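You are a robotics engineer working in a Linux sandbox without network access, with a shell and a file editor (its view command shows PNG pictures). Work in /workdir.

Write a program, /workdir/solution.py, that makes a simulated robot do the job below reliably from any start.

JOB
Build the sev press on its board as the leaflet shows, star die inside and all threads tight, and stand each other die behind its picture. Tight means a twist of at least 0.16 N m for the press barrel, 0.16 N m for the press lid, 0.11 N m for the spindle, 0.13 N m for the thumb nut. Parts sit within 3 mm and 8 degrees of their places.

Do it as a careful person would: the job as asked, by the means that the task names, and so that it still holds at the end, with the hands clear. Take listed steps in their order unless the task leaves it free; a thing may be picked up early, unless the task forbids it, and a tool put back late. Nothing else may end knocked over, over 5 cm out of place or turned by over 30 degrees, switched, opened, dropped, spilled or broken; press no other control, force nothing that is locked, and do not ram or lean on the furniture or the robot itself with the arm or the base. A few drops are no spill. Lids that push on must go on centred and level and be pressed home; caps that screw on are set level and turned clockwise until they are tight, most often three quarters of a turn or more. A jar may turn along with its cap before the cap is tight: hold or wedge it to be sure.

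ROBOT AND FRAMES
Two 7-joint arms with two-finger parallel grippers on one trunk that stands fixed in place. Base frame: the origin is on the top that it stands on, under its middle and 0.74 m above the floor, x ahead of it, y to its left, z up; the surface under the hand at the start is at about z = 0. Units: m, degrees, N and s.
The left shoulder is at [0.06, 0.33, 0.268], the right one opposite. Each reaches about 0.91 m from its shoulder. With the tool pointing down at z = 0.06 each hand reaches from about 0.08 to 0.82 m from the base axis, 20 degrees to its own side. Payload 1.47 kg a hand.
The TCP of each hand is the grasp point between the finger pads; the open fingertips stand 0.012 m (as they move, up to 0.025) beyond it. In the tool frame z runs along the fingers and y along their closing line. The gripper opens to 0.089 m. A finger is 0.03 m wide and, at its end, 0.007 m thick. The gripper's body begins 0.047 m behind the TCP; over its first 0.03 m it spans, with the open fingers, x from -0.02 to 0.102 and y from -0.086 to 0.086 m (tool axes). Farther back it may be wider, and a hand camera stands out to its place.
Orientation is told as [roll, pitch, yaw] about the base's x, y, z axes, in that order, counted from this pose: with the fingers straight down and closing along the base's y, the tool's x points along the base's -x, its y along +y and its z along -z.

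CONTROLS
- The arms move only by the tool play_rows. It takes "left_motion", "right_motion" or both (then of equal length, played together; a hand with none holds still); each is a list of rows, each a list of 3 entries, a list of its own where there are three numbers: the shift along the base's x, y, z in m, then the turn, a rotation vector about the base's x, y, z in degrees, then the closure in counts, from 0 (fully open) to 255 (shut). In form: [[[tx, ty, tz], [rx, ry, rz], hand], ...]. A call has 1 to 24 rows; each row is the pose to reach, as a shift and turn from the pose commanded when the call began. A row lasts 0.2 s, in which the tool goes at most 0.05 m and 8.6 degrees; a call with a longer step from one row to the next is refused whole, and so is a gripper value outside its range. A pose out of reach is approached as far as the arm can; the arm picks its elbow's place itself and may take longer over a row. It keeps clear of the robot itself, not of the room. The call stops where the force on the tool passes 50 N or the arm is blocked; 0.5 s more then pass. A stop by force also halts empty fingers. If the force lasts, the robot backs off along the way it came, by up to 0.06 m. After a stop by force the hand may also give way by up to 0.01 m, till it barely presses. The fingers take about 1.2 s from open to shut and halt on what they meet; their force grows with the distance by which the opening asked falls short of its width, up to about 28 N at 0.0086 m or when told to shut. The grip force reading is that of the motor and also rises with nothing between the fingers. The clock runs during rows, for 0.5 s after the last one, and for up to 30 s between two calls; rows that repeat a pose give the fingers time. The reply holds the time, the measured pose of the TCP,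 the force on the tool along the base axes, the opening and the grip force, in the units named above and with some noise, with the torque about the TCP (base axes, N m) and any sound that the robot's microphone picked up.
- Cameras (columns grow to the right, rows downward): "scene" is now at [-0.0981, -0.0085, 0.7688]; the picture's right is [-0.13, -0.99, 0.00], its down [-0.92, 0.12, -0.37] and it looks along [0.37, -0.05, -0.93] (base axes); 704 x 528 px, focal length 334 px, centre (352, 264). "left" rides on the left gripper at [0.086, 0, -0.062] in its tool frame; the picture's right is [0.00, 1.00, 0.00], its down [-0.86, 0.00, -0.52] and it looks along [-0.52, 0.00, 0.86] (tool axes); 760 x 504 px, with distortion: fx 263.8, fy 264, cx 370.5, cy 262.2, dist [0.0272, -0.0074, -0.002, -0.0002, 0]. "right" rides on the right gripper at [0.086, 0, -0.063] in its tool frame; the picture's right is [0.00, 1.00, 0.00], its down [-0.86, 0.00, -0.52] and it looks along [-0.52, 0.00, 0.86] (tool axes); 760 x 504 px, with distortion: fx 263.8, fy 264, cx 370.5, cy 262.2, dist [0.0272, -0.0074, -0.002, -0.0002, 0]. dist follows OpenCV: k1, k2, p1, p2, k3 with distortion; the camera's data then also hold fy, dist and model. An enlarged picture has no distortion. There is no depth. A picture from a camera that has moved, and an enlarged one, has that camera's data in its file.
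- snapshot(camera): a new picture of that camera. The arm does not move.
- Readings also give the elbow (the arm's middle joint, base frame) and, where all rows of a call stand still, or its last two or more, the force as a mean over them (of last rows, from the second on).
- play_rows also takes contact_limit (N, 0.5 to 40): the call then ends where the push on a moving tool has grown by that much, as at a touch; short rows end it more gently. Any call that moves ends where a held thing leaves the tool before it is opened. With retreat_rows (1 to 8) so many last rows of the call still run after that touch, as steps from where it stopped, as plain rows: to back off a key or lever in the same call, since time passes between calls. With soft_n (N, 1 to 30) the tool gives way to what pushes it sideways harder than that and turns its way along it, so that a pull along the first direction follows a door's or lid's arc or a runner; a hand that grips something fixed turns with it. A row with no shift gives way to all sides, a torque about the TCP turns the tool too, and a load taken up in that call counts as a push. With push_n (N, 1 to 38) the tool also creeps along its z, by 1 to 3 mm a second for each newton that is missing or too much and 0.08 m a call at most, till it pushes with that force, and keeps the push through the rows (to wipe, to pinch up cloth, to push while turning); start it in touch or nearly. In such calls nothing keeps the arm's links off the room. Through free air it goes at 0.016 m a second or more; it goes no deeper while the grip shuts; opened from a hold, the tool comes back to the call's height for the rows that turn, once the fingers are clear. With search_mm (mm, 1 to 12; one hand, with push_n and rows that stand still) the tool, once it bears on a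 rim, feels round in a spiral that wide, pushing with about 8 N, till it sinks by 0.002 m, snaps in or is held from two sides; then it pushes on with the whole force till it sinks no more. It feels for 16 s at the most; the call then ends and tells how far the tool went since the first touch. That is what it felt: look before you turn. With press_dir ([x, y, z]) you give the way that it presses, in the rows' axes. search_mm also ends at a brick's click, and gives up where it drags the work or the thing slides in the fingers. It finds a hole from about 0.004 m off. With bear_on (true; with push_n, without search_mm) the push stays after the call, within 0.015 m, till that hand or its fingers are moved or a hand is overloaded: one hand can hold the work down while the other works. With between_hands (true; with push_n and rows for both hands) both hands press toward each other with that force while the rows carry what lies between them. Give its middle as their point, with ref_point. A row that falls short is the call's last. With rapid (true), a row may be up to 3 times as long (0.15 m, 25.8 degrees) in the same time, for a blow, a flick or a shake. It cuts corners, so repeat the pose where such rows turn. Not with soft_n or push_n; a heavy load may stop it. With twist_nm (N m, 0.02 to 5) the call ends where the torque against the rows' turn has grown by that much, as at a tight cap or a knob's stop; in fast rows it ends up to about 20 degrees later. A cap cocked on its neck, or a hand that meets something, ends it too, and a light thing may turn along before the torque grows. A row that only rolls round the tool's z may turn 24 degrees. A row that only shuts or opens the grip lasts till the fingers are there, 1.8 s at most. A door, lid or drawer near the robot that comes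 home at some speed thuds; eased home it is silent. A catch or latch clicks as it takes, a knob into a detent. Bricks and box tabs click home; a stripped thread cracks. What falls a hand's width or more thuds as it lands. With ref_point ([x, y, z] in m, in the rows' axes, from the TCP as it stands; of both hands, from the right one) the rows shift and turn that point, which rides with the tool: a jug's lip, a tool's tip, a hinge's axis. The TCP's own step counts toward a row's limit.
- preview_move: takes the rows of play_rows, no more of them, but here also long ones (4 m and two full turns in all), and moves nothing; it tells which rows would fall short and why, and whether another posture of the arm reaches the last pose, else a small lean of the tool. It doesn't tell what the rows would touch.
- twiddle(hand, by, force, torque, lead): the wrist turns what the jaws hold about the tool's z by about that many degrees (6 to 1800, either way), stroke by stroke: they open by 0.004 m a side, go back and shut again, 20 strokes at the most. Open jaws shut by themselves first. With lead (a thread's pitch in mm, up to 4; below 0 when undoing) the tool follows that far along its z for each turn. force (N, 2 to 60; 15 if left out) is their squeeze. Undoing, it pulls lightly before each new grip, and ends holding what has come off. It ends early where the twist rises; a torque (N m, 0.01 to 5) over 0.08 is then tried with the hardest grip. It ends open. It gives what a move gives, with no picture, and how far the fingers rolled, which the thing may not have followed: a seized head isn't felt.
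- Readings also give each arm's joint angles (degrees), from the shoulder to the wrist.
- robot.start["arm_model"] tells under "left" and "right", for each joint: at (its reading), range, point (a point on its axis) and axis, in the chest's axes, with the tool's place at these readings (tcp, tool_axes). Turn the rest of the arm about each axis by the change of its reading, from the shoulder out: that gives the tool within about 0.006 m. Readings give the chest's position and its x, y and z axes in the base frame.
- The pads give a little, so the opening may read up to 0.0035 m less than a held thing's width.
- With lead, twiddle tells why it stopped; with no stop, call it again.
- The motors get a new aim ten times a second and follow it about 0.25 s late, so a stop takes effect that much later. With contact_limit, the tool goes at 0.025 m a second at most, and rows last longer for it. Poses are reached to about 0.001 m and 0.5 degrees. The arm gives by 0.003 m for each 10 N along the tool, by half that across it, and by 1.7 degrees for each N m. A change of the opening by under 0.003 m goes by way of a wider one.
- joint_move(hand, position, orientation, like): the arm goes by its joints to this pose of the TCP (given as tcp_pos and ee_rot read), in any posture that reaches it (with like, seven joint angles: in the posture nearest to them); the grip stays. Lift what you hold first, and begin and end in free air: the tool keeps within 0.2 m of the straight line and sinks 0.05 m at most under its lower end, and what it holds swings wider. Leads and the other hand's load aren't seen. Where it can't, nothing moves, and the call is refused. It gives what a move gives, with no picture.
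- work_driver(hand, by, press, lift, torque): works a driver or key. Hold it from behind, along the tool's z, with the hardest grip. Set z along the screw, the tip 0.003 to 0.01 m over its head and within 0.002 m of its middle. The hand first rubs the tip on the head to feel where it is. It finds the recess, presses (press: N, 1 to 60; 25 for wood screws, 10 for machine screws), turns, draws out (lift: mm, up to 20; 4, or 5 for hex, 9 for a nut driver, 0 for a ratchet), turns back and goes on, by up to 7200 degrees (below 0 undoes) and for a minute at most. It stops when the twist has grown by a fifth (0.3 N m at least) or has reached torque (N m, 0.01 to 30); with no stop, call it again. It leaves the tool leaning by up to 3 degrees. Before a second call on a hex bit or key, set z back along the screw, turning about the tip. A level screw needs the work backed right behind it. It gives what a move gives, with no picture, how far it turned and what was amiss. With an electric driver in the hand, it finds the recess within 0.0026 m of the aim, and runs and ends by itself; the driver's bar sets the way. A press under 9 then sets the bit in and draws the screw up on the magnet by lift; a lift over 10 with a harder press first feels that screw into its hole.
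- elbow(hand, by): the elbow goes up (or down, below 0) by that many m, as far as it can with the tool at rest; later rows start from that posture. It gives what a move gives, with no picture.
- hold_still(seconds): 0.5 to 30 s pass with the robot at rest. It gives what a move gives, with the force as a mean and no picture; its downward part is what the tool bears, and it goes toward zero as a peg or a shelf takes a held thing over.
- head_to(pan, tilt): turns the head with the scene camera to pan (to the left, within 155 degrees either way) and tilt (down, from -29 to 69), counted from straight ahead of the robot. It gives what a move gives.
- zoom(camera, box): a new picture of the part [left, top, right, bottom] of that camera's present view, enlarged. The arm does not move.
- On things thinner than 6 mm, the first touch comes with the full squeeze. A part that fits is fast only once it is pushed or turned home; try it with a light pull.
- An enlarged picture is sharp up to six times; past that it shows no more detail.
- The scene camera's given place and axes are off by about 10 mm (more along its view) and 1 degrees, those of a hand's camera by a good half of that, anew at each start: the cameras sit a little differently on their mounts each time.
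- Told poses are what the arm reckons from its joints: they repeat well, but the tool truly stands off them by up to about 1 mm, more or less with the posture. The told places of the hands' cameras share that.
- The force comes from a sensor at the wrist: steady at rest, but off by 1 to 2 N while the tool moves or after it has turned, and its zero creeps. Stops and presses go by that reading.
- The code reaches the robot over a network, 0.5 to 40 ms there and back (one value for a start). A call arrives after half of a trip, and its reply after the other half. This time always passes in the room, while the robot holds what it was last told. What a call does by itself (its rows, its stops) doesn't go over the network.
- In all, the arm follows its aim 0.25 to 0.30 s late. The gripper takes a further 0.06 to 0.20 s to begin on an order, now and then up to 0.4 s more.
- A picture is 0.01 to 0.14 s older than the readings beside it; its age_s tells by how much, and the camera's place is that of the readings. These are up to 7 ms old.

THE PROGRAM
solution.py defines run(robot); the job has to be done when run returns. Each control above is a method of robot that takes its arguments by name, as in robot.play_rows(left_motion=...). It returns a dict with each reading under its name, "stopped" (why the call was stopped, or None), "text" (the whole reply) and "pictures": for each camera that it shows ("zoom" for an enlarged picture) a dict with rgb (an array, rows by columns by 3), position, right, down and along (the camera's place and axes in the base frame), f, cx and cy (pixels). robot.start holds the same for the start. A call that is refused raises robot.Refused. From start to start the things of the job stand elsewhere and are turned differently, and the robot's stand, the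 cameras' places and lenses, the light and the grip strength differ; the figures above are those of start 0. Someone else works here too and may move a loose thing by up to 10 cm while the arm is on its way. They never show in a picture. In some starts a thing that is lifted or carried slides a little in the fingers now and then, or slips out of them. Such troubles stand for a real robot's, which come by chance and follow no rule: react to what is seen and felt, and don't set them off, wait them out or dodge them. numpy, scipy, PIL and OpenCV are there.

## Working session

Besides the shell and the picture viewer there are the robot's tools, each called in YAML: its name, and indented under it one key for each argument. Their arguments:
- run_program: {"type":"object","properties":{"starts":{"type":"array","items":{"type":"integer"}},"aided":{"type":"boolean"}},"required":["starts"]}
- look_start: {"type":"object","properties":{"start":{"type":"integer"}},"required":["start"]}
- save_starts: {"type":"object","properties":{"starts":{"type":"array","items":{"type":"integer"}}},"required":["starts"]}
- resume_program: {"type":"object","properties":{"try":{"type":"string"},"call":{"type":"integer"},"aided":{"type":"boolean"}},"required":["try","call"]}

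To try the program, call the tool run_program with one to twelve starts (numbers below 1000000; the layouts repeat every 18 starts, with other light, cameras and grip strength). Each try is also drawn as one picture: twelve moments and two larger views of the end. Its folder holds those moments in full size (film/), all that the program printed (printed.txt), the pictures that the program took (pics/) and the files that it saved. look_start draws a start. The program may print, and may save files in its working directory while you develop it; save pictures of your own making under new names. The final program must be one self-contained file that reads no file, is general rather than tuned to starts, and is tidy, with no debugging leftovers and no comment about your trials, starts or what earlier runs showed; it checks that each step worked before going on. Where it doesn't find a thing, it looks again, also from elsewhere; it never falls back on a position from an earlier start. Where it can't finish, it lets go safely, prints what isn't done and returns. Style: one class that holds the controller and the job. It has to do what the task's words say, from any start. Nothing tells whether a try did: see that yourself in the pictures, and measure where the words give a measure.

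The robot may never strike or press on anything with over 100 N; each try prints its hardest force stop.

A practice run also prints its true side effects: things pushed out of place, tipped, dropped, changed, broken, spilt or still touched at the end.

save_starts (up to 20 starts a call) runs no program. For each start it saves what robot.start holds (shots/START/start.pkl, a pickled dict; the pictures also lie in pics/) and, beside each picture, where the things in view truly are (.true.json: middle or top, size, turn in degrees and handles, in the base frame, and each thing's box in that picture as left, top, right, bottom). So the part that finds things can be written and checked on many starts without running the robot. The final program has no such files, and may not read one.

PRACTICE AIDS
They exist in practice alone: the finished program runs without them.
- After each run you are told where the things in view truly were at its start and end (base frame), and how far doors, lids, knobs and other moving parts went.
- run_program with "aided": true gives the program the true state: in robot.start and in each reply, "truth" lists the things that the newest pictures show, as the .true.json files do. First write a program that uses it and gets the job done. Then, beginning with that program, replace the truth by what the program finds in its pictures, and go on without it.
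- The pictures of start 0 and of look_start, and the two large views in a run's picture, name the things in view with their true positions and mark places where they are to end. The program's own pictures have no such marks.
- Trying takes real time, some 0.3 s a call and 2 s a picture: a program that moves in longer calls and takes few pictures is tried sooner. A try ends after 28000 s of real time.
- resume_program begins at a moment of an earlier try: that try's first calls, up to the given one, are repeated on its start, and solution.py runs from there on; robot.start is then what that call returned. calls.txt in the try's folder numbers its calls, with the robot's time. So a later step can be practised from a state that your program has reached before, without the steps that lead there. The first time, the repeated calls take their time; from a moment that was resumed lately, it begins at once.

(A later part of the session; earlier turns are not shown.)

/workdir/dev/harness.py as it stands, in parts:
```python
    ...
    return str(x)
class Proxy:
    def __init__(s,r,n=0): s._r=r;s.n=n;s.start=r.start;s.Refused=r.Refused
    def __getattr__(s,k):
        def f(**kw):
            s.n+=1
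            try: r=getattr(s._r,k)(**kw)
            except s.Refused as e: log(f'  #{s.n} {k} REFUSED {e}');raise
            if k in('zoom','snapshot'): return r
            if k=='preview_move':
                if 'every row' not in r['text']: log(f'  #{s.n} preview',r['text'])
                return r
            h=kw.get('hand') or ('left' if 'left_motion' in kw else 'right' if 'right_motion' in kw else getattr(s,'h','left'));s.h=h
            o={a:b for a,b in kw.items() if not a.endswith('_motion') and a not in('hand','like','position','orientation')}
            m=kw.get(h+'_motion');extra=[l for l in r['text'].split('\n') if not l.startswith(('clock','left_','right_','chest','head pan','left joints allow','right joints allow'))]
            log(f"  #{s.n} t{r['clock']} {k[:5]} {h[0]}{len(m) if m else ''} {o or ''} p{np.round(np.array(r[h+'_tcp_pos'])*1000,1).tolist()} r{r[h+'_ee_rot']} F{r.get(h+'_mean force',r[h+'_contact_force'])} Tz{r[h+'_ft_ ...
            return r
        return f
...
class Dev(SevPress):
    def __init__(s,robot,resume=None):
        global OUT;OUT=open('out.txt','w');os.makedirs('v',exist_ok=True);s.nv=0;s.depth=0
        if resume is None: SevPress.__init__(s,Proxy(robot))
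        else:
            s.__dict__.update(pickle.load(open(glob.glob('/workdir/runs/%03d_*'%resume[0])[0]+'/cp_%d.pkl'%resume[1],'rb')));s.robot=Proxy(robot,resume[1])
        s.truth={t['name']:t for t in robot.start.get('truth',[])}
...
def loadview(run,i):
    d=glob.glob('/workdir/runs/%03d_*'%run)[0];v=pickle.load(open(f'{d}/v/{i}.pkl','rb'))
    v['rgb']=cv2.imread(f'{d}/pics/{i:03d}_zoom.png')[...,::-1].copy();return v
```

run_program:
  starts: [0,3]
  aided: true

```text
start 0: the program ran to its end; ended at 1 s after 1 calls; force stops 0; side effects: none; picture: runs/007_start0/film.png
truly, at the start (base frame, m): press board middle [0.193, -0.095, 0.012], turned -89.0 degrees; die ring middle [0.334, 0.004, 0.01], turned -114.0 degrees; fine die middle [0.301, -0.31, 0.029], turned -90.0 degrees; coarse die middle [0.181, -0.31, 0.029], turned -90.0 degrees; ribbon die middle [0.361, -0.311, 0.029], turned -90.0 degrees; three hole die middle [0.241, -0.31, 0.029], turned -90.0 degrees; star die middle [0.261, -0.462, 0.026], turned -81.0 degrees; piston middle [0.417, 0.103, 0.037], turned 88.0 degrees; cross handle middle [0.134, 0.084, 0.008], turned 19.0 degrees; press barrel middle [0.285, 0.353, 0.048], turned 51.0 degrees; press lid middle [0.037, 0.183, 0.014], turned 149.0 degrees; spindle middle [0.34, -0.449, 0.062], turned -81.0 degrees; thumb nut middle [0.258, 0.127, 0.01], turned -106.0 degrees; sev press leaflet middle [0.524, -0.153, 0.133], turned -93.0 degrees; die holder middle [0.271, -0.31, 0.009], turned -90.0 degrees; parts holder middle [0.301, -0.455, 0.02], turned -81.0 degrees
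truly, at the end (base frame, m): press board middle [0.193, -0.095, 0.012], turned -89.0 degrees; die ring middle [0.334, 0.004, 0.01], turned -114.0 degrees; fine die middle [0.301, -0.31, 0.029], turned -90.0 degrees; coarse die middle [0.181, -0.31, 0.029], turned -90.0 degrees; ribbon die middle [0.361, -0.311, 0.029], turned -90.0 degrees; three hole die middle [0.241, -0.31, 0.029], turned -90.0 degrees; star die middle [0.261, -0.462, 0.026], turned -81.0 degrees; piston middle [0.417, 0.103, 0.037], turned 88.0 degrees; cross handle middle [0.134, 0.084, 0.008], turned 19.0 degrees; press barrel middle [0.285, 0.353, 0.048], turned 51.0 degrees; press lid middle [0.037, 0.183, 0.014], turned 149.0 degrees; spindle middle [0.34, -0.449, 0.062], turned -81.0 degrees; thumb nut middle [0.258, 0.127, 0.01], turned -106.0 degrees; sev press leaflet middle [0.524, -0.153, 0.133], turned -93.0 degrees; die holder middle [0.271, -0.31, 0.009], turned -90.0 degrees; parts holder middle [0.301, -0.455, 0.02], turned -81.0 degrees
n g
    try: r=f(s,*a,**k)
           ~^^^^^^^^^^
  File "/workdir/dev/job.py", line 893, in prepare
    self.call("head_to", pan=0, tilt=62)
    ~~~~~~~~~^^^^^^^^^^^^^^^^^^^^^^^^^^^
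  File "/workdir/dev/job.py", line 610, in call
    reply = getattr(self.robot, control)(**arguments)
  File "/workdir/dev/harness.py", line 28, in f
    m=kw.get(h+'_motion');extra=[l for l in r['text'].split('\n') if not l.startswith(('clock','left_','right_','chest','head pan','left joints allow','right joints allow'))]
             ~^~~~~~~~~~
TypeError: unsupported operand type(s) for +: 'function' and 'str'

start 3: the program ran to its end; ended at 1 s after 1 calls; force stops 0; side effects: none; picture: runs/007_start3/film.png
truly, at the start (base frame, m): press board middle [0.35, -0.127, 0.012], turned -94.0 degrees; die ring middle [0.484, 0.241, 0.01], turned 98.0 degrees; fine die middle [0.302, -0.323, 0.029], turned -85.0 degrees; coarse die middle [0.183, -0.333, 0.029], turned -85.0 degrees; ribbon die middle [0.362, -0.318, 0.029], turned -85.0 degrees; three hole die middle [0.242, -0.328, 0.029], turned -85.0 degrees; piston middle [0.232, -0.103, 0.037], turned 9.0 degrees; cross handle middle [0.356, 0.159, 0.008], turned -88.0 degrees; press barrel middle [0.133, 0.091, 0.048], turned 77.0 degrees; press lid middle [0.225, 0.246, 0.014], turned 118.0 degrees; thumb nut middle [0.253, 0.107, 0.01], turned -166.0 degrees; sev press leaflet middle [0.551, -0.12, 0.133], turned -94.0 degrees; parts holder middle [0.218, -0.468, 0.02], turned -82.0 degrees; die holder middle [0.272, -0.326, 0.009], turned -85.0 degrees
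truly, at the end (base frame, m): press board middle [0.35, -0.127, 0.012], turned -94.0 degrees; die ring middle [0.484, 0.241, 0.01], turned 98.0 degrees; fine die middle [0.302, -0.323, 0.029], turned -85.0 degrees; coarse die middle [0.183, -0.333, 0.029], turned -85.0 degrees; ribbon die middle [0.362, -0.318, 0.029], turned -85.0 degrees; three hole die middle [0.242, -0.328, 0.029], turned -85.0 degrees; piston middle [0.232, -0.103, 0.037], turned 9.0 degrees; cross handle middle [0.356, 0.159, 0.008], turned -88.0 degrees; press barrel middle [0.133, 0.091, 0.048], turned 77.0 degrees; press lid middle [0.225, 0.246, 0.014], turned 118.0 degrees; thumb nut middle [0.253, 0.107, 0.01], turned -166.0 degrees; sev press leaflet middle [0.551, -0.12, 0.133], turned -94.0 degrees; parts holder middle [0.218, -0.468, 0.02], turned -82.0 degrees; die holder middle [0.272, -0.326, 0.009], turned -85.0 degrees
n g
    try: r=f(s,*a,**k)
           ~^^^^^^^^^^
  File "/workdir/dev/job.py", line 893, in prepare
    self.call("head_to", pan=0, tilt=62)
    ~~~~~~~~~^^^^^^^^^^^^^^^^^^^^^^^^^^^
  File "/workdir/dev/job.py", line 610, in call
    reply = getattr(self.robot, control)(**arguments)
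  File "/workdir/dev/harness.py", line 28, in f
    m=kw.get(h+'_motion');extra=[l for l in r['text'].split('\n') if not l.startswith(('clock','left_','right_','chest','head pan','left joints allow','right joints allow'))]
             ~^~~~~~~~~~
TypeError: unsupported operand type(s) for +: 'function' and 'str'
```

```bash
cd /workdir; ls runs; cut -c1-230 runs/007*/out.txt
```

```text
002_start0
003_start0
004_start0
005_start15
006_start6
007_start0
007_start3
> prepare
Traceback (most recent call last):
  File "/workdir/dev/harness.py", line 78, in g
    try: f(robot)
         ~^^^^^^^
  File "solution.py", line 5, in run
    s=Dev(robot); s.prepare(); s.report(); s.checkpoint()
                  ~~~~~~~~~^^
  File "/workdir/dev/harness.py", line 62, in g
    try: r=f(s,*a,**k)
           ~^^^^^^^^^^
  File "/workdir/dev/job.py", line 893, in prepare
    self.call("head_to", pan=0, tilt=62)
    ~~~~~~~~~^^^^^^^^^^^^^^^^^^^^^^^^^^^
  File "/workdir/dev/job.py", line 610, in call
    reply = getattr(self.robot, control)(**arguments)
  File "/workdir/dev/harness.py", line 28, in f
    m=kw.get(h+'_motion');extra=[l for l in r['text'].split('\n') if not l.startswith(('clock','left_','right_','chest','head pan','left joints allow','right joints allow'))]
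             ~^~~~~~~~~~
TypeError: unsupported operand type(s) for +: 'function' and 'str'

real 1
> prepare
Traceback (most recent call last):
  File "/workdir/dev/harness.py", line 78, in g
    try: f(robot)
         ~^^^^^^^
  File "solution.py", line 5, in run
    s=Dev(robot); s.prepare(); s.report(); s.checkpoint()
                  ~~~~~~~~~^^
  File "/workdir/dev/harness.py", line 62, in g
    try: r=f(s,*a,**k)
           ~^^^^^^^^^^
  File "/workdir/dev/job.py", line 893, in prepare
    self.call("head_to", pan=0, tilt=62)
    ~~~~~~~~~^^^^^^^^^^^^^^^^^^^^^^^^^^^
  File "/workdir/dev/job.py", line 610, in call
    reply = getattr(self.robot, control)(**arguments)
  File "/workdir/dev/harness.py", line 28, in f
    m=kw.get(h+'_motion');extra=[l for l in r['text'].split('\n') if not l.startswith(('clock','left_','right_','chest','head pan','left joints allow','right joints allow'))]
             ~^~~~~~~~~~
TypeError: unsupported operand type(s) for +: 'function' and 'str'

real 1
```

```bash
cd /workdir; python - <<'E'
import re
s=open('dev/harness.py').read()
s=s.replace("s._r=r;s.n=n;","s._r=r;s.n=n;s.h='left';")
s=s.replace("glob.glob('/workdir/runs/%03d_*'%resume[0])[0]","rundir(resume[0])").replace("glob.glob('/workdir/runs/%03d_*'%run)[0]","rundir(run)")
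s=s.replace("class Proxy:","def rundir(r): return glob.glob('/workdir/runs/%03d_*'%r)[0] if isinstance(r,int) else '/workdir/runs/%03d_start%d'%tuple(r)\nclass Proxy:")
open('dev/harness.py','w').write(s)
E
```

```text
(no output)
```

run_program:
  starts: [0,3]
  aided: true

```text
start 0: the program ran to its end; ended at 88 s after 62 calls; force stops 0; side effects: none; picture: runs/008_start0/film.png
truly, at the start (base frame, m): press board middle [0.193, -0.095, 0.012], turned -89.0 degrees; die ring middle [0.334, 0.004, 0.01], turned -114.0 degrees; fine die middle [0.301, -0.31, 0.029], turned -90.0 degrees; coarse die middle [0.181, -0.31, 0.029], turned -90.0 degrees; ribbon die middle [0.361, -0.311, 0.029], turned -90.0 degrees; three hole die middle [0.241, -0.31, 0.029], turned -90.0 degrees; star die middle [0.261, -0.462, 0.026], turned -81.0 degrees; piston middle [0.417, 0.103, 0.037], turned 88.0 degrees; cross handle middle [0.134, 0.084, 0.008], turned 19.0 degrees; press barrel middle [0.285, 0.353, 0.048], turned 51.0 degrees; press lid middle [0.037, 0.183, 0.014], turned 149.0 degrees; spindle middle [0.34, -0.449, 0.062], turned -81.0 degrees; thumb nut middle [0.258, 0.127, 0.01], turned -106.0 degrees; sev press leaflet middle [0.524, -0.153, 0.133], turned -93.0 degrees; die holder middle [0.271, -0.31, 0.009], turned -90.0 degrees; parts holder middle [0.301, -0.455, 0.02], turned -81.0 degrees
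truly, at the end (base frame, m): press board middle [0.193, -0.095, 0.012], turned -89.0 degrees; die ring middle [0.334, 0.004, 0.01], turned -114.0 degrees; fine die middle [0.301, -0.31, 0.029], turned -90.0 degrees; coarse die middle [0.181, -0.31, 0.029], turned -90.0 degrees; ribbon die middle [0.361, -0.311, 0.029], turned -90.0 degrees; three hole die middle [0.241, -0.31, 0.029], turned -90.0 degrees; star die middle [0.261, -0.462, 0.026], turned -81.0 degrees; piston middle [0.417, 0.103, 0.037], turned 88.0 degrees; cross handle middle [0.134, 0.084, 0.008], turned 19.0 degrees; press barrel middle [0.285, 0.353, 0.048], turned 51.0 degrees; press lid middle [0.037, 0.183, 0.014], turned 149.0 degrees; spindle middle [0.34, -0.449, 0.062], turned -81.0 degrees; thumb nut middle [0.258, 0.127, 0.01], turned -106.0 degrees; parts holder middle [0.301, -0.455, 0.02], turned -81.0 degrees; die holder middle [0.271, -0.31, 0.009], turned -90.0 degrees; sev press leaflet middle [0.524, -0.153, 0.133], turned -93.0 degrees
(robot)
         ~^^^^^^^
  File "solution.py", line 5, in run
    s=Dev(robot); s.prepare(); s.report(); s.checkpoint()
                  ~~~~~~~~~^^
  File "/workdir/dev/harness.py", line 63, in g
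    try: r=f(s,*a,**k)
           ~^^^^^^^^^^
  File "/workdir/dev/job.py", line 897, in prepare
    self.calibrate(hand)
    ~~~~~~~~~~~~~~^^^^^^
  File "/workdir/dev/harness.py", line 63, in g
    try: r=f(s,*a,**k)
           ~^^^^^^^^^^
  File "/workdir/dev/job.py", line 888, in calibrate
    raise RuntimeError(f"can't calibrate the {hand} camera")
RuntimeError: can't calibrate the left camera

start 3: the program ran to its end; ended at 64 s after 42 calls; force stops 0; side effects: none; picture: runs/008_start3/film.png
truly, at the start (base frame, m): press board middle [0.35, -0.127, 0.012], turned -94.0 degrees; die ring middle [0.484, 0.241, 0.01], turned 98.0 degrees; fine die middle [0.302, -0.323, 0.029], turned -85.0 degrees; coarse die middle [0.183, -0.333, 0.029], turned -85.0 degrees; ribbon die middle [0.362, -0.318, 0.029], turned -85.0 degrees; three hole die middle [0.242, -0.328, 0.029], turned -85.0 degrees; piston middle [0.232, -0.103, 0.037], turned 9.0 degrees; cross handle middle [0.356, 0.159, 0.008], turned -88.0 degrees; press barrel middle [0.133, 0.091, 0.048], turned 77.0 degrees; press lid middle [0.225, 0.246, 0.014], turned 118.0 degrees; thumb nut middle [0.253, 0.107, 0.01], turned -166.0 degrees; sev press leaflet middle [0.551, -0.12, 0.133], turned -94.0 degrees; parts holder middle [0.218, -0.468, 0.02], turned -82.0 degrees; die holder middle [0.272, -0.326, 0.009], turned -85.0 degrees
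truly, at the end (base frame, m): press board middle [0.35, -0.127, 0.012], turned -94.0 degrees; die ring middle [0.484, 0.241, 0.01], turned 98.0 degrees; fine die middle [0.302, -0.323, 0.029], turned -85.0 degrees; coarse die middle [0.183, -0.333, 0.029], turned -85.0 degrees; ribbon die middle [0.362, -0.318, 0.029], turned -85.0 degrees; three hole die middle [0.242, -0.328, 0.029], turned -85.0 degrees; star die middle [0.179, -0.473, 0.026], turned -82.0 degrees; piston middle [0.232, -0.103, 0.037], turned 9.0 degrees; cross handle middle [0.356, 0.159, 0.008], turned -88.0 degrees; press barrel middle [0.133, 0.091, 0.048], turned 77.0 degrees; press lid middle [0.225, 0.246, 0.014], turned 118.0 degrees; spindle middle [0.258, -0.463, 0.062], turned -82.0 degrees; thumb nut middle [0.253, 0.107, 0.01], turned -166.0 degrees; parts holder middle [0.218, -0.468, 0.02], turned -82.0 degrees; die holder middle [0.272, -0.326, 0.009], turned -85.0 degrees; header post middle [0.363, 0.79, 0.099], turned -90.0 degrees
```

```bash
cd /workdir; ls runs; cut -c1-230 runs/008_start0/out.txt
```

```text
002_start0
003_start0
004_start0
005_start15
006_start6
007_start0
007_start3
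008_start0
008_start3
> prepare
  #1 t1.2 head_ l {'pan': 0, 'tilt': 62} p[459.5, 54.1, 344.1] r[0.0, 0.0, 0.0] F[0.1, -0.1, 0.0] Tz0.0 w88.8/0.0 q[29, 1, 5, 96, 0, 82, -145]
 > survey [board leaflet]
  #4 t4.8 joint l  p[340.3, 459.8, 350.0] r[0.1, 0.1, -155.0] F[-0.4, 0.5, 0.7] Tz-0.04 w88.8/0.0 q[-25, -33, 0, 127, 0, 86, 0]
  #6 t6.3 play_ r4  p[427.4, -345.1, 350.0] r[0.0, 0.0, 0.1] F[0.3, -0.3, -0.1] Tz-0.01 w88.8/0.0 q[70, -41, -49, 116, -30, 93, -153]
  #7 t10.0 joint r  p[340.0, -460.2, 349.9] r[-0.1, 0.0, 154.9] F[0.0, -1.4, -1.1] Tz0.0 w88.8/0.1 q[-24, -33, -1, 127, 0, 86, 0]
      detect v8 board [0.4218 (190.2 -95.0 0.0 y-89.1 t0.1,-0.0)]
      detect v9 board [0.8311 (190.1 -95.2 0.0 y-89.1 t0.1,0.1)]
      detect v11 board [0.2952 (196.5 -101.5 0.0 y-88.9 t-0.1,-0.0)]
      detect v8 leaflet [0.184 (562.7 43.0 -0.0 y-101.3 t0.0,0.0)]
      detect v9 leaflet [0.8669 (527.2 -150.0 0.0 y-93.0 t0.1,-0.3)]
      detect v10 leaflet [0.05913 (321.5 342.4 -0.0 y-105.7 t0.0,-0.0)]
      detect v11 leaflet [0.1325 (378.9 -294.3 -0.0 y-107.9 t-0.0,0.4)]
  = search [v8 v9 v10 v11] [board leaflet] -> None
  = search [v8 v9 v10 v11] [] -> None
 > calibrate left
  > travel [[left (190.1 -95.2 194.0 y-163.0 t0.0,0.0) []] [left (150.1 -95.2 194.0 y-163.0 t0.0,0.0) []]]
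  #12 preview left hand would fall short: row 5, 6 (row 5: the arm would meet the robot's body; short by 0.022 m and 49.0 degrees; another posture of the arm reaches the last pose)
  #13 preview left hand would fall short: row 5, 6 (row 5: the arm would meet the robot's body; short by 0.024 m and 51.0 degrees; another posture of the arm reaches the last pose)
  #14 preview left hand would fall short: row 5, 6 (row 5: the arm would meet the robot's body; short by 0.022 m and 49.0 degrees; another posture of the arm reaches the last pose)
  #15 preview left hand would fall short: row 5, 6 (row 5: the arm would meet the robot's body; short by 0.024 m and 51.0 degrees; another posture of the arm reaches the last pose)
  > travel [[left (190.1 -95.2 194.0 y-73.0 t-0.0,0.0) []] [left (150.1 -95.2 194.0 y-73.0 t-0.0,0.0) []] [left (110.1 -95.2 194.0 y-73.0 t-0.0,0.0) []]]
  #17 t31.6 play_ l24  p[189.4, -95.1, 194.0] r[-0.2, 0.0, 107.0] F[0.05, 0.03, -0.04] Tz-0.03 w88.8/0.0 q[4, -7, 67, 126, 7, 57, -6]
  < travel 0
  > travel [[left (190.1 -95.2 194.0 y17.0 t-0.0,-0.0) []] [left (150.1 -95.2 194.0 y17.0 t-0.0,-0.0) []]]
  #20 t35.6 play_ l17  p[189.8, -95.2, 194.0] r[-0.3, 0.0, -163.1] F[-0.37, 0.41, 0.44] Tz-0.03 w88.8/0.2 q[-11, -16, 80, 125, 18, 60, 76]
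  < travel 0
  > survey [board]
  #23 t37.2 play_ l5  p[189.8, -94.7, 350.0] r[-0.1, 0.0, -163.1] F[-0.3, 0.6, 0.5] Tz-0.03 w88.8/0.1 q[-4, -19, 65, 104, 18, 85, 75]
  #24 t39.4 joint l  p[339.8, 460.3, 350.1] r[0.0, -0.1, -155.0] F[0.0, 0.2, 0.3] Tz-0.04 w88.8/0.1 q[-24, -33, -1, 127, 0, 86, 0]
      detect v25 board [0.4201 (190.2 -95.0 0.0 y-89.1 t0.1,-0.0)]
      detect v26 board [0.8301 (190.1 -95.2 0.0 y-89.1 t0.1,0.1)]
      detect v28 board [0.2966 (196.5 -101.4 0.0 y-88.9 t-0.1,-0.0)]
   = search [v25 v26 v27 v28] [board] -> None
   = search [v25 v26 v27 v28] [] -> None
  > travel [[left (190.1 -95.2 194.0 y-163.0 t0.0,0.0) []] [left (150.1 -95.2 194.0 y-163.0 t0.0,0.0) []]]
  #29 preview left hand would fall short: row 5, 6 (row 5: the arm would meet the robot's body; short by 0.023 m and 49.0 degrees; another posture of the arm reaches the last pose)
  #30 preview left hand would fall short: row 5, 6 (row 5: the arm would meet the robot's body; short by 0.024 m and 51.0 degrees; another posture of the arm reaches the last pose)
  #31 preview left hand would fall short: row 5, 6 (row 5: the arm would meet the robot's body; short by 0.023 m and 49.0 degrees; another posture of the arm reaches the last pose)
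  #32 preview left hand would fall short: row 5, 6 (row 5: the arm would meet the robot's body; short by 0.024 m and 51.0 degrees; another posture of the arm reaches the last pose)
  > travel [[left (190.1 -95.2 194.0 y-73.0 t-0.0,0.0) []] [left (150.1 -95.2 194.0 y-73.0 t-0.0,0.0) []] [left (110.1 -95.2 194.0 y-73.0 t-0.0,0.0) []]]
  #34 t54.1 play_ l24  p[190.1, -95.6, 194.0] r[0.2, 0.2, 107.1] F[-0.1, -0.08, -0.13] Tz-0.02 w88.8/0.2 q[7, -6, 65, 126, 7, 57, -5]
  < travel 0
  > travel [[left (190.1 -95.2 194.0 y17.0 t-0.0,-0.0) []] [left (150.1 -95.2 194.0 y17.0 t-0.0,-0.0) []]]
  #37 t58.2 play_ l17  p[190.7, -95.3, 193.6] r[0.0, 0.0, -163.2] F[-0.39, 0.46, 0.5] Tz-0.02 w88.8/0.0 q[-11, -16, 80, 125, 19, 59, 75]
  < travel 0
  > survey [board]
  #40 t59.8 play_ l5  p[190.9, -94.7, 350.0] r[0.1, 0.0, -163.1] F[-0.3, 0.4, 0.6] Tz-0.05 w88.8/0.2 q[-4, -20, 65, 104, 18, 85, 75]
  #41 t62.8 joint l  p[340.7, 459.8, 349.9] r[-0.1, 0.0, -155.0] F[-0.4, 0.2, 0.2] Tz-0.03 w88.8/0.0 q[-24, -33, 0, 127, 0, 86, 0]
      detect v42 board [0.4216 (190.2 -95.0 0.0 y-89.1 t0.1,-0.0)]
      detect v43 board [0.833 (190.1 -95.1 0.0 y-89.1 t0.1,0.1)]
      detect v45 board [0.2936 (196.6 -101.4 -0.0 y-88.9 t-0.1,-0.0)]
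   = search [v42 v43 v44 v45] [board] -> None
   = search [v42 v43 v44 v45] [] -> None
  > travel [[left (190.1 -95.1 194.0 y-163.0 t0.0,0.0) []] [left (150.1 -95.1 194.0 y-163.0 t0.0,0.0) []]]
  #46 preview left hand would fall short: row 5, 6 (row 5: the arm would meet the robot's body; short by 0.023 m and 49.0 degrees; another posture of the arm reaches the last pose)
  #47 preview left hand would fall short: row 5, 6 (row 5: the arm would meet the robot's body; short by 0.024 m and 51.0 degrees; another posture of the arm reaches the last pose)
  #48 preview left hand would fall short: row 5, 6 (row 5: the arm would meet the robot's body; short by 0.023 m and 49.0 degrees; another posture of the arm reaches the last pose)
  #49 preview left hand would fall short: row 5, 6 (row 5: the arm would meet the robot's body; short by 0.024 m and 51.0 degrees; another posture of the arm reaches the last pose)
  > travel [[left (190.1 -95.1 194.0 y-73.0 t-0.0,0.0) []] [left (150.1 -95.1 194.0 y-73.0 t-0.0,0.0) []] [left (110.1 -95.1 194.0 y-73.0 t-0.0,0.0) []]]
  #51 t78.0 play_ l24  p[189.5, -95.2, 194.3] r[0.1, 0.0, 106.9] F[0.05, 0.01, -0.03] Tz-0.02 w88.8/0.1 q[5, -7, 66, 126, 7, 57, -6]
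  < travel 0
  > travel [[left (190.1 -95.1 194.0 y17.0 t-0.0,-0.0) []] [left (150.1 -95.1 194.0 y17.0 t-0.0,-0.0) []]]
  #54 t82.8 play_ l17  p[189.2, -94.4, 194.1] r[0.1, -0.1, -163.0] F[-0.38, 0.53, 0.41] Tz-0.04 w88.8/0.2 q[-10, -16, 78, 125, 19, 59, 76]
  < travel 0
  > survey [board]
  #57 t84.5 play_ l5  p[189.0, -94.6, 350.0] r[0.2, 0.0, -163.1] F[-0.3, 0.6, 0.6] Tz-0.03 w88.8/0.2 q[-3, -20, 64, 104, 18, 85, 75]
  #58 t87.5 joint l  p[340.2, 459.4, 350.3] r[0.0, 0.0, -154.9] F[-0.3, 0.5, 0.4] Tz-0.03 w88.8/0.1 q[-24, -33, -1, 127, 0, 86, 1]
      detect v59 board [0.4223 (190.2 -95.0 0.0 y-89.1 t0.1,-0.0)]
      detect v60 board [0.8333 (190.1 -95.2 0.0 y-89.1 t0.1,0.1)]
      detect v62 board [0.2956 (196.5 -101.4 0.0 y-88.9 t-0.1,-0.0)]
   = search [v59 v60 v61 v62] [board] -> None
   = search [v59 v60 v61 v62] [] -> None
Traceback (most recent call last):
  File "/workdir/dev/harness.py", line 79, in g
    try: f(robot)
         ~^^^^^^^
  File "solution.py", line 5, in run
    s=Dev(robot); s.prepare(); s.report(); s.checkpoint()
                  ~~~~~~~~~^^
  File "/workdir/dev/harness.py", line 63, in g
    try: r=f(s,*a,**k)
           ~^^^^^^^^^^
  File "/workdir/dev/job.py", line 897, in prepare
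    self.calibrate(hand)
    ~~~~~~~~~~~~~~^^^^^^
  File "/workdir/dev/harness.py", line 63, in g
    try: r=f(s,*a,**k)
           ~^^^^^^^^^^
  File "/workdir/dev/job.py", line 888, in calibrate
    raise RuntimeError(f"can't calibrate the {hand} camera")
RuntimeError: can't calibrate the left camera

real 121
```

```bash
cd /workdir; cut -c1-200 runs/008_start3/out.txt | sed -n '14,200p' | grep -v 'detect.*\[0\.[0-3]'
```

```text
  = search [v9 v10 v11 v12] [board leaflet] -> None
  = search [v9 v10 v11 v12] [] -> None
 > calibrate left
  > travel [[left (361.5 -151.3 194.0 y-147.9 t0.0,0.0) []] [left (321.5 -151.3 194.0 y-147.9 t0.0,0.0) []] [left (281.5 -151.3 194.0 y-147.9 t0.0,0.0) []]]
  #14 t30.9 play_ l24  p[360.7, -126.0, 349.9] r[0.0, 0.2, 38.9] F[-0.6, -0.3, 0.2] Tz-0.01 w88.8/0.1 q[29, 17, 34, 79, -9, 87, -78]
  #15 t33.0 play_ l8  p[361.8, -151.7, 193.7] r[-0.1, -0.2, 31.8] F[-0.55, -0.55, -0.4] Tz-0.02 w88.8/0.0 q[30, 24, 34, 96, -15, 65, -81]
  < travel 0
  > travel [[left (361.5 -151.3 194.0 y-57.9 t-0.0,0.0) []] [left (321.5 -151.3 194.0 y-57.9 t-0.0,0.0) []] [left (281.5 -151.3 194.0 y-57.9 t-0.0,0.0) []]]
  #18 t37.1 play_ l17  p[361.4, -151.8, 194.1] r[0.0, -0.3, 121.9] F[-1.84, -0.93, -0.27] Tz-0.02 w88.8/0.0 q[40, 22, 21, 96, -8, 64, 5]
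  < travel 0
  > travel [[left (361.5 -151.3 194.0 y32.1 t-0.0,-0.0) []] [left (321.5 -151.3 194.0 y32.1 t-0.0,-0.0) []] [left (281.5 -151.3 194.0 y32.1 t-0.0,-0.0) []]]
  #21 t41.1 play_ l17  p[361.7, -151.5, 193.6] r[-0.1, -0.1, -148.4] F[-2.07, -1.18, -0.27] Tz-0.02 w88.8/0.0 q[50, 21, 9, 96, -3, 64, 92]
  < travel 0
   = measure v16 board (361.5 -151.3 0.0 y-93.9 t0.0,0.0) -> [(354.4 -121.5 -6.7 y-93.5 t0.2,0.1) 1]
   = measure v16 board (354.4 -121.5 -6.7 y-93.5 t0.2,0.1) -> [(354.4 -121.5 -6.7 y-93.5 t0.2,0.1) 1]
   = measure v19 board (361.5 -151.3 0.0 y-93.9 t0.0,0.0) -> [(343.1 -119.7 -6.5 y-93.5 t-0.0,0.0) 0.9904]
   = measure v19 board (343.1 -119.7 -6.5 y-93.5 t-0.0,0.0) -> [(343.1 -119.7 -6.5 y-93.5 t-0.0,0.0) 0.9904]
   = measure v22 board (361.5 -151.3 0.0 y-93.9 t0.0,0.0) -> [(341.3 -131.1 -6.5 y-93.6 t0.1,-0.2) 1]
   = measure v22 board (341.3 -131.1 -6.5 y-93.6 t0.1,-0.2) -> [(341.3 -131.1 -6.5 y-93.6 t0.1,-0.2) 1]
  = adjust [v16 v19 v22] .. -> True
 > calibrate right
  > travel [[right (347.9 -126.3 194.0 y-54.7 t-0.0,0.0) []] [right (307.9 -126.3 194.0 y-54.7 t-0.0,0.0) []] [right (267.9 -126.3 194.0 y-54.7 t-0.0,0.0) []]]
  #24 t43.8 play_ l5  p[361.6, -151.4, 350.3] r[-0.1, -0.1, -148.4] F[-2.0, -1.2, -0.2] Tz-0.02 w88.8/0.0 q[51, 20, 9, 71, -3, 89, 91]
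  #25 t46.4 joint l  p[339.5, 459.8, 349.8] r[0.1, 0.2, -155.1] F[-2.1, -1.2, -0.3] Tz-0.02 w88.8/0.0 q[-24, -33, 0, 127, 0, 86, 0]
  #27 t50.2 play_ r16  p[348.4, -126.3, 193.5] r[0.2, 0.0, 125.2] F[0.79, -0.99, 1.86] Tz-0.02 w88.8/0.0 q[-22, -34, 52, 142, 29, 64, 65]
  < travel 0
  > travel [[right (347.9 -126.3 194.0 y35.3 t-0.0,-0.0) []] [right (307.9 -126.3 194.0 y35.3 t-0.0,-0.0) []] [right (267.9 -126.3 194.0 y35.3 t-0.0,-0.0) []]]
  #30 t54.3 play_ r17  p[348.2, -126.4, 193.6] r[0.1, -0.2, -144.9] F[0.5, -1.37, 2.4] Tz-0.02 w88.8/0.1 q[-4, -25, 36, 143, 17, 60, -14]
  < travel 0
  > travel [[right (347.9 -126.3 194.0 y125.3 t0.0,-0.0) []] [right (307.9 -126.3 194.0 y125.3 t0.0,-0.0) []] [right (267.9 -126.3 194.0 y125.3 t0.0,-0.0) []]]
  #33 t58.3 play_ r17  p[348.6, -126.5, 193.9] r[0.2, -0.2, -54.8] F[0.45, -0.67, 1.14] Tz-0.01 w88.8/0.1 q[13, -22, 21, 143, 9, 58, -98]
  < travel 0
   = measure v28 board (347.9 -126.3 0.0 y-93.5 t0.0,0.0) -> [(345.9 -125.7 5.7 y-93.0 t0.3,-0.2) 1]
   = measure v28 board (345.9 -125.7 5.7 y-93.0 t0.3,-0.2) -> [(345.9 -125.7 5.7 y-93.0 t0.4,-0.2) 1]
   = measure v31 board (347.9 -126.3 0.0 y-93.5 t0.0,0.0) -> [(348.8 -129.3 6.1 y-93.1 t0.2,0.2) 0.9934]
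   = measure v31 board (348.8 -129.3 6.1 y-93.1 t0.2,0.2) -> [(348.8 -129.3 6.1 y-93.1 t0.2,0.2) 1]
   = measure v34 board (347.9 -126.3 0.0 y-93.5 t0.0,0.0) -> [(353.3 -127.6 4.0 y-93.2 t-0.8,0.5) 0.8311]
   = measure v34 board (353.3 -127.6 4.0 y-93.2 t-0.8,0.5) -> [(352.5 -126.3 6.1 y-92.9 t-0.3,0.0) 1]
  = adjust [v28 v31 v34] .. -> True
  #36 t60.8 play_ r5  p[347.4, -126.6, 349.5] r[0.4, -0.2, -54.8] F[0.4, -0.5, 0.8] Tz-0.01 w88.8/0.1 q[11, -26, 18, 121, 8, 84, -98]
  #37 t63.5 joint r  p[339.3, -460.3, 350.2] r[0.1, 0.1, 154.9] F[0.7, -1.2, 2.3] Tz-0.02 w88.8/0.1 q[-25, -33, 0, 127, 0, 86, 0]
  = measure v38 board (349.2 -126.0 0.0 y-93.0 t0.0,-0.0) -> [(355.4 -149.4 10.6 y-94.3 t-0.0,1.0) 1]
  = measure v38 board (355.4 -149.4 10.6 y-94.3 t-0.0,1.0) -> [(355.4 -149.4 10.6 y-94.3 t-0.0,1.0) 1]
 = adjust [v38] .. -> True
 > survey [leaflet die holder parts holder cross handle +5]
      detect v39 leaflet [0.6059 (553.5 -116.8 0.0 y-93.4 t0.1,-0.3)]
      detect v40 leaflet [0.9196 (553.2 -117.2 0.0 y-93.5 t0.2,-0.1)]
      detect v41 leaflet [0.417 (225.9 616.2 0.0 y0.1 t0.0,-0.0)]
      detect v40 die holder [0.5501 (274.0 -325.6 -0.0 y95.4 t-0.0,0.2)]
      detect v42 die holder [0.9753 (271.0 -326.0 0.0 y95.5 t0.1,0.0)]
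      detect v40 parts holder [0.4089 (318.8 -320.5 0.0 y96.0 t0.1,-0.3)]
      detect v42 parts holder [0.7717 (218.2 -468.7 0.0 y-81.7 t-0.0,-0.0)]
      detect v39 cross handle [1 (353.0 159.8 0.0 y92.2 t-0.1,0.0)]
      detect v40 cross handle [0.7638 (353.0 159.9 0.0 y92.1 t-0.0,-0.0)]
      detect v41 cross handle [0.6387 (354.5 158.5 0.0 y92.0 t0.0,-0.2)]
      detect v39 press barrel [0.5492 (130.6 89.4 0.0 y-16.9 t0.1,0.1)]
      detect v40 press barrel [0.5237 (130.6 89.4 0.0 y-17.2 t0.1,0.1)]
      detect v39 die ring [0.9062 (479.7 243.0 0.0 y-21.5 t0.1,0.0)]
      detect v39 press lid [0.9371 (221.3 245.3 0.0 y-0.2 t0.1,0.1)]
      detect v39 piston [0.7719 (231.3 -103.4 0.0 y7.5 t-0.2,0.0)]
      detect v40 piston [0.8098 (231.3 -103.4 0.0 y0.1 t-0.2,0.0)]
      detect v42 piston [0.7798 (227.6 -103.8 0.0 y0.1 t-0.0,-0.0)]
      detect v39 thumb nut [0.9375 (250.3 106.7 -0.0 y0.2 t-0.1,-0.0)]
      detect v40 thumb nut [0.9062 (250.4 106.8 0.0 y-0.1 t-0.1,-0.0)]
      detect v41 thumb nut [0.9691 (251.2 106.1 0.0 y0.2 t-0.0,0.0)]
  = search [v39 v40 v41 v42] [leaflet die holder parts holder cross handle +5] -> None
  = search [v39 v40 v41 v42] [] -> None
    board (349.2 -126.0 0.0 y-93.0 t0.0,-0.0) ([0.35, -0.127, 0.012], -94.0, 0, [0.0, 0.024])
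    cross handle (353.0 159.8 0.0 y92.2 t-0.1,0.0) ([0.356, 0.159, 0.008], -88.0, 0, [0.0, 0.016])
    die holder (271.0 -326.0 0.0 y95.5 t0.1,0.0) ([0.272, -0.326, 0.009], -85.0, 0, [0.0, 0.018])
    thumb nut (251.2 106.1 0.0 y0.2 t-0.0,0.0) ([0.253, 0.107, 0.01], -166.0, 0, [0.0, 0.02])
    press lid (221.3 245.3 0.0 y-0.2 t0.1,0.1) ([0.225, 0.246, 0.014], 118.0, 0, [0.0, 0.028])
    leaflet (553.2 -117.2 0.0 y-93.5 t0.2,-0.1) ([0.551, -0.12, 0.133], -94.0, 0, [0.0, 0.265])
    die ring (479.7 243.0 0.0 y-21.5 t0.1,0.0) ([0.484, 0.241, 0.01], 98.0, 0, [0.0, 0.02])
    piston (231.3 -103.4 0.0 y0.1 t-0.2,0.0) ([0.232, -0.103, 0.037], 9.0, 0, [0.0, 0.073])
    parts holder (218.2 -468.7 0.0 y-81.7 t-0.0,-0.0) ([0.218, -0.468, 0.02], -82.0, 0, [0.0, 0.04])
    press barrel (130.6 89.4 0.0 y-16.9 t0.1,0.1) ([0.133, 0.091, 0.048], 77.0, 0, [0.0, 0.095])
CHECKPOINT 42  real 84
scene [-0.0004  0.0108  0.0028 -0.0014 -0.0255 -0.0121]
right [-0.0019 -0.0037  0.0042  0.0045 -0.002  -0.0012]
left [-0.001  -0.0039 -0.0099 -0.0013  0.0012  0.001 ]
real 84
```

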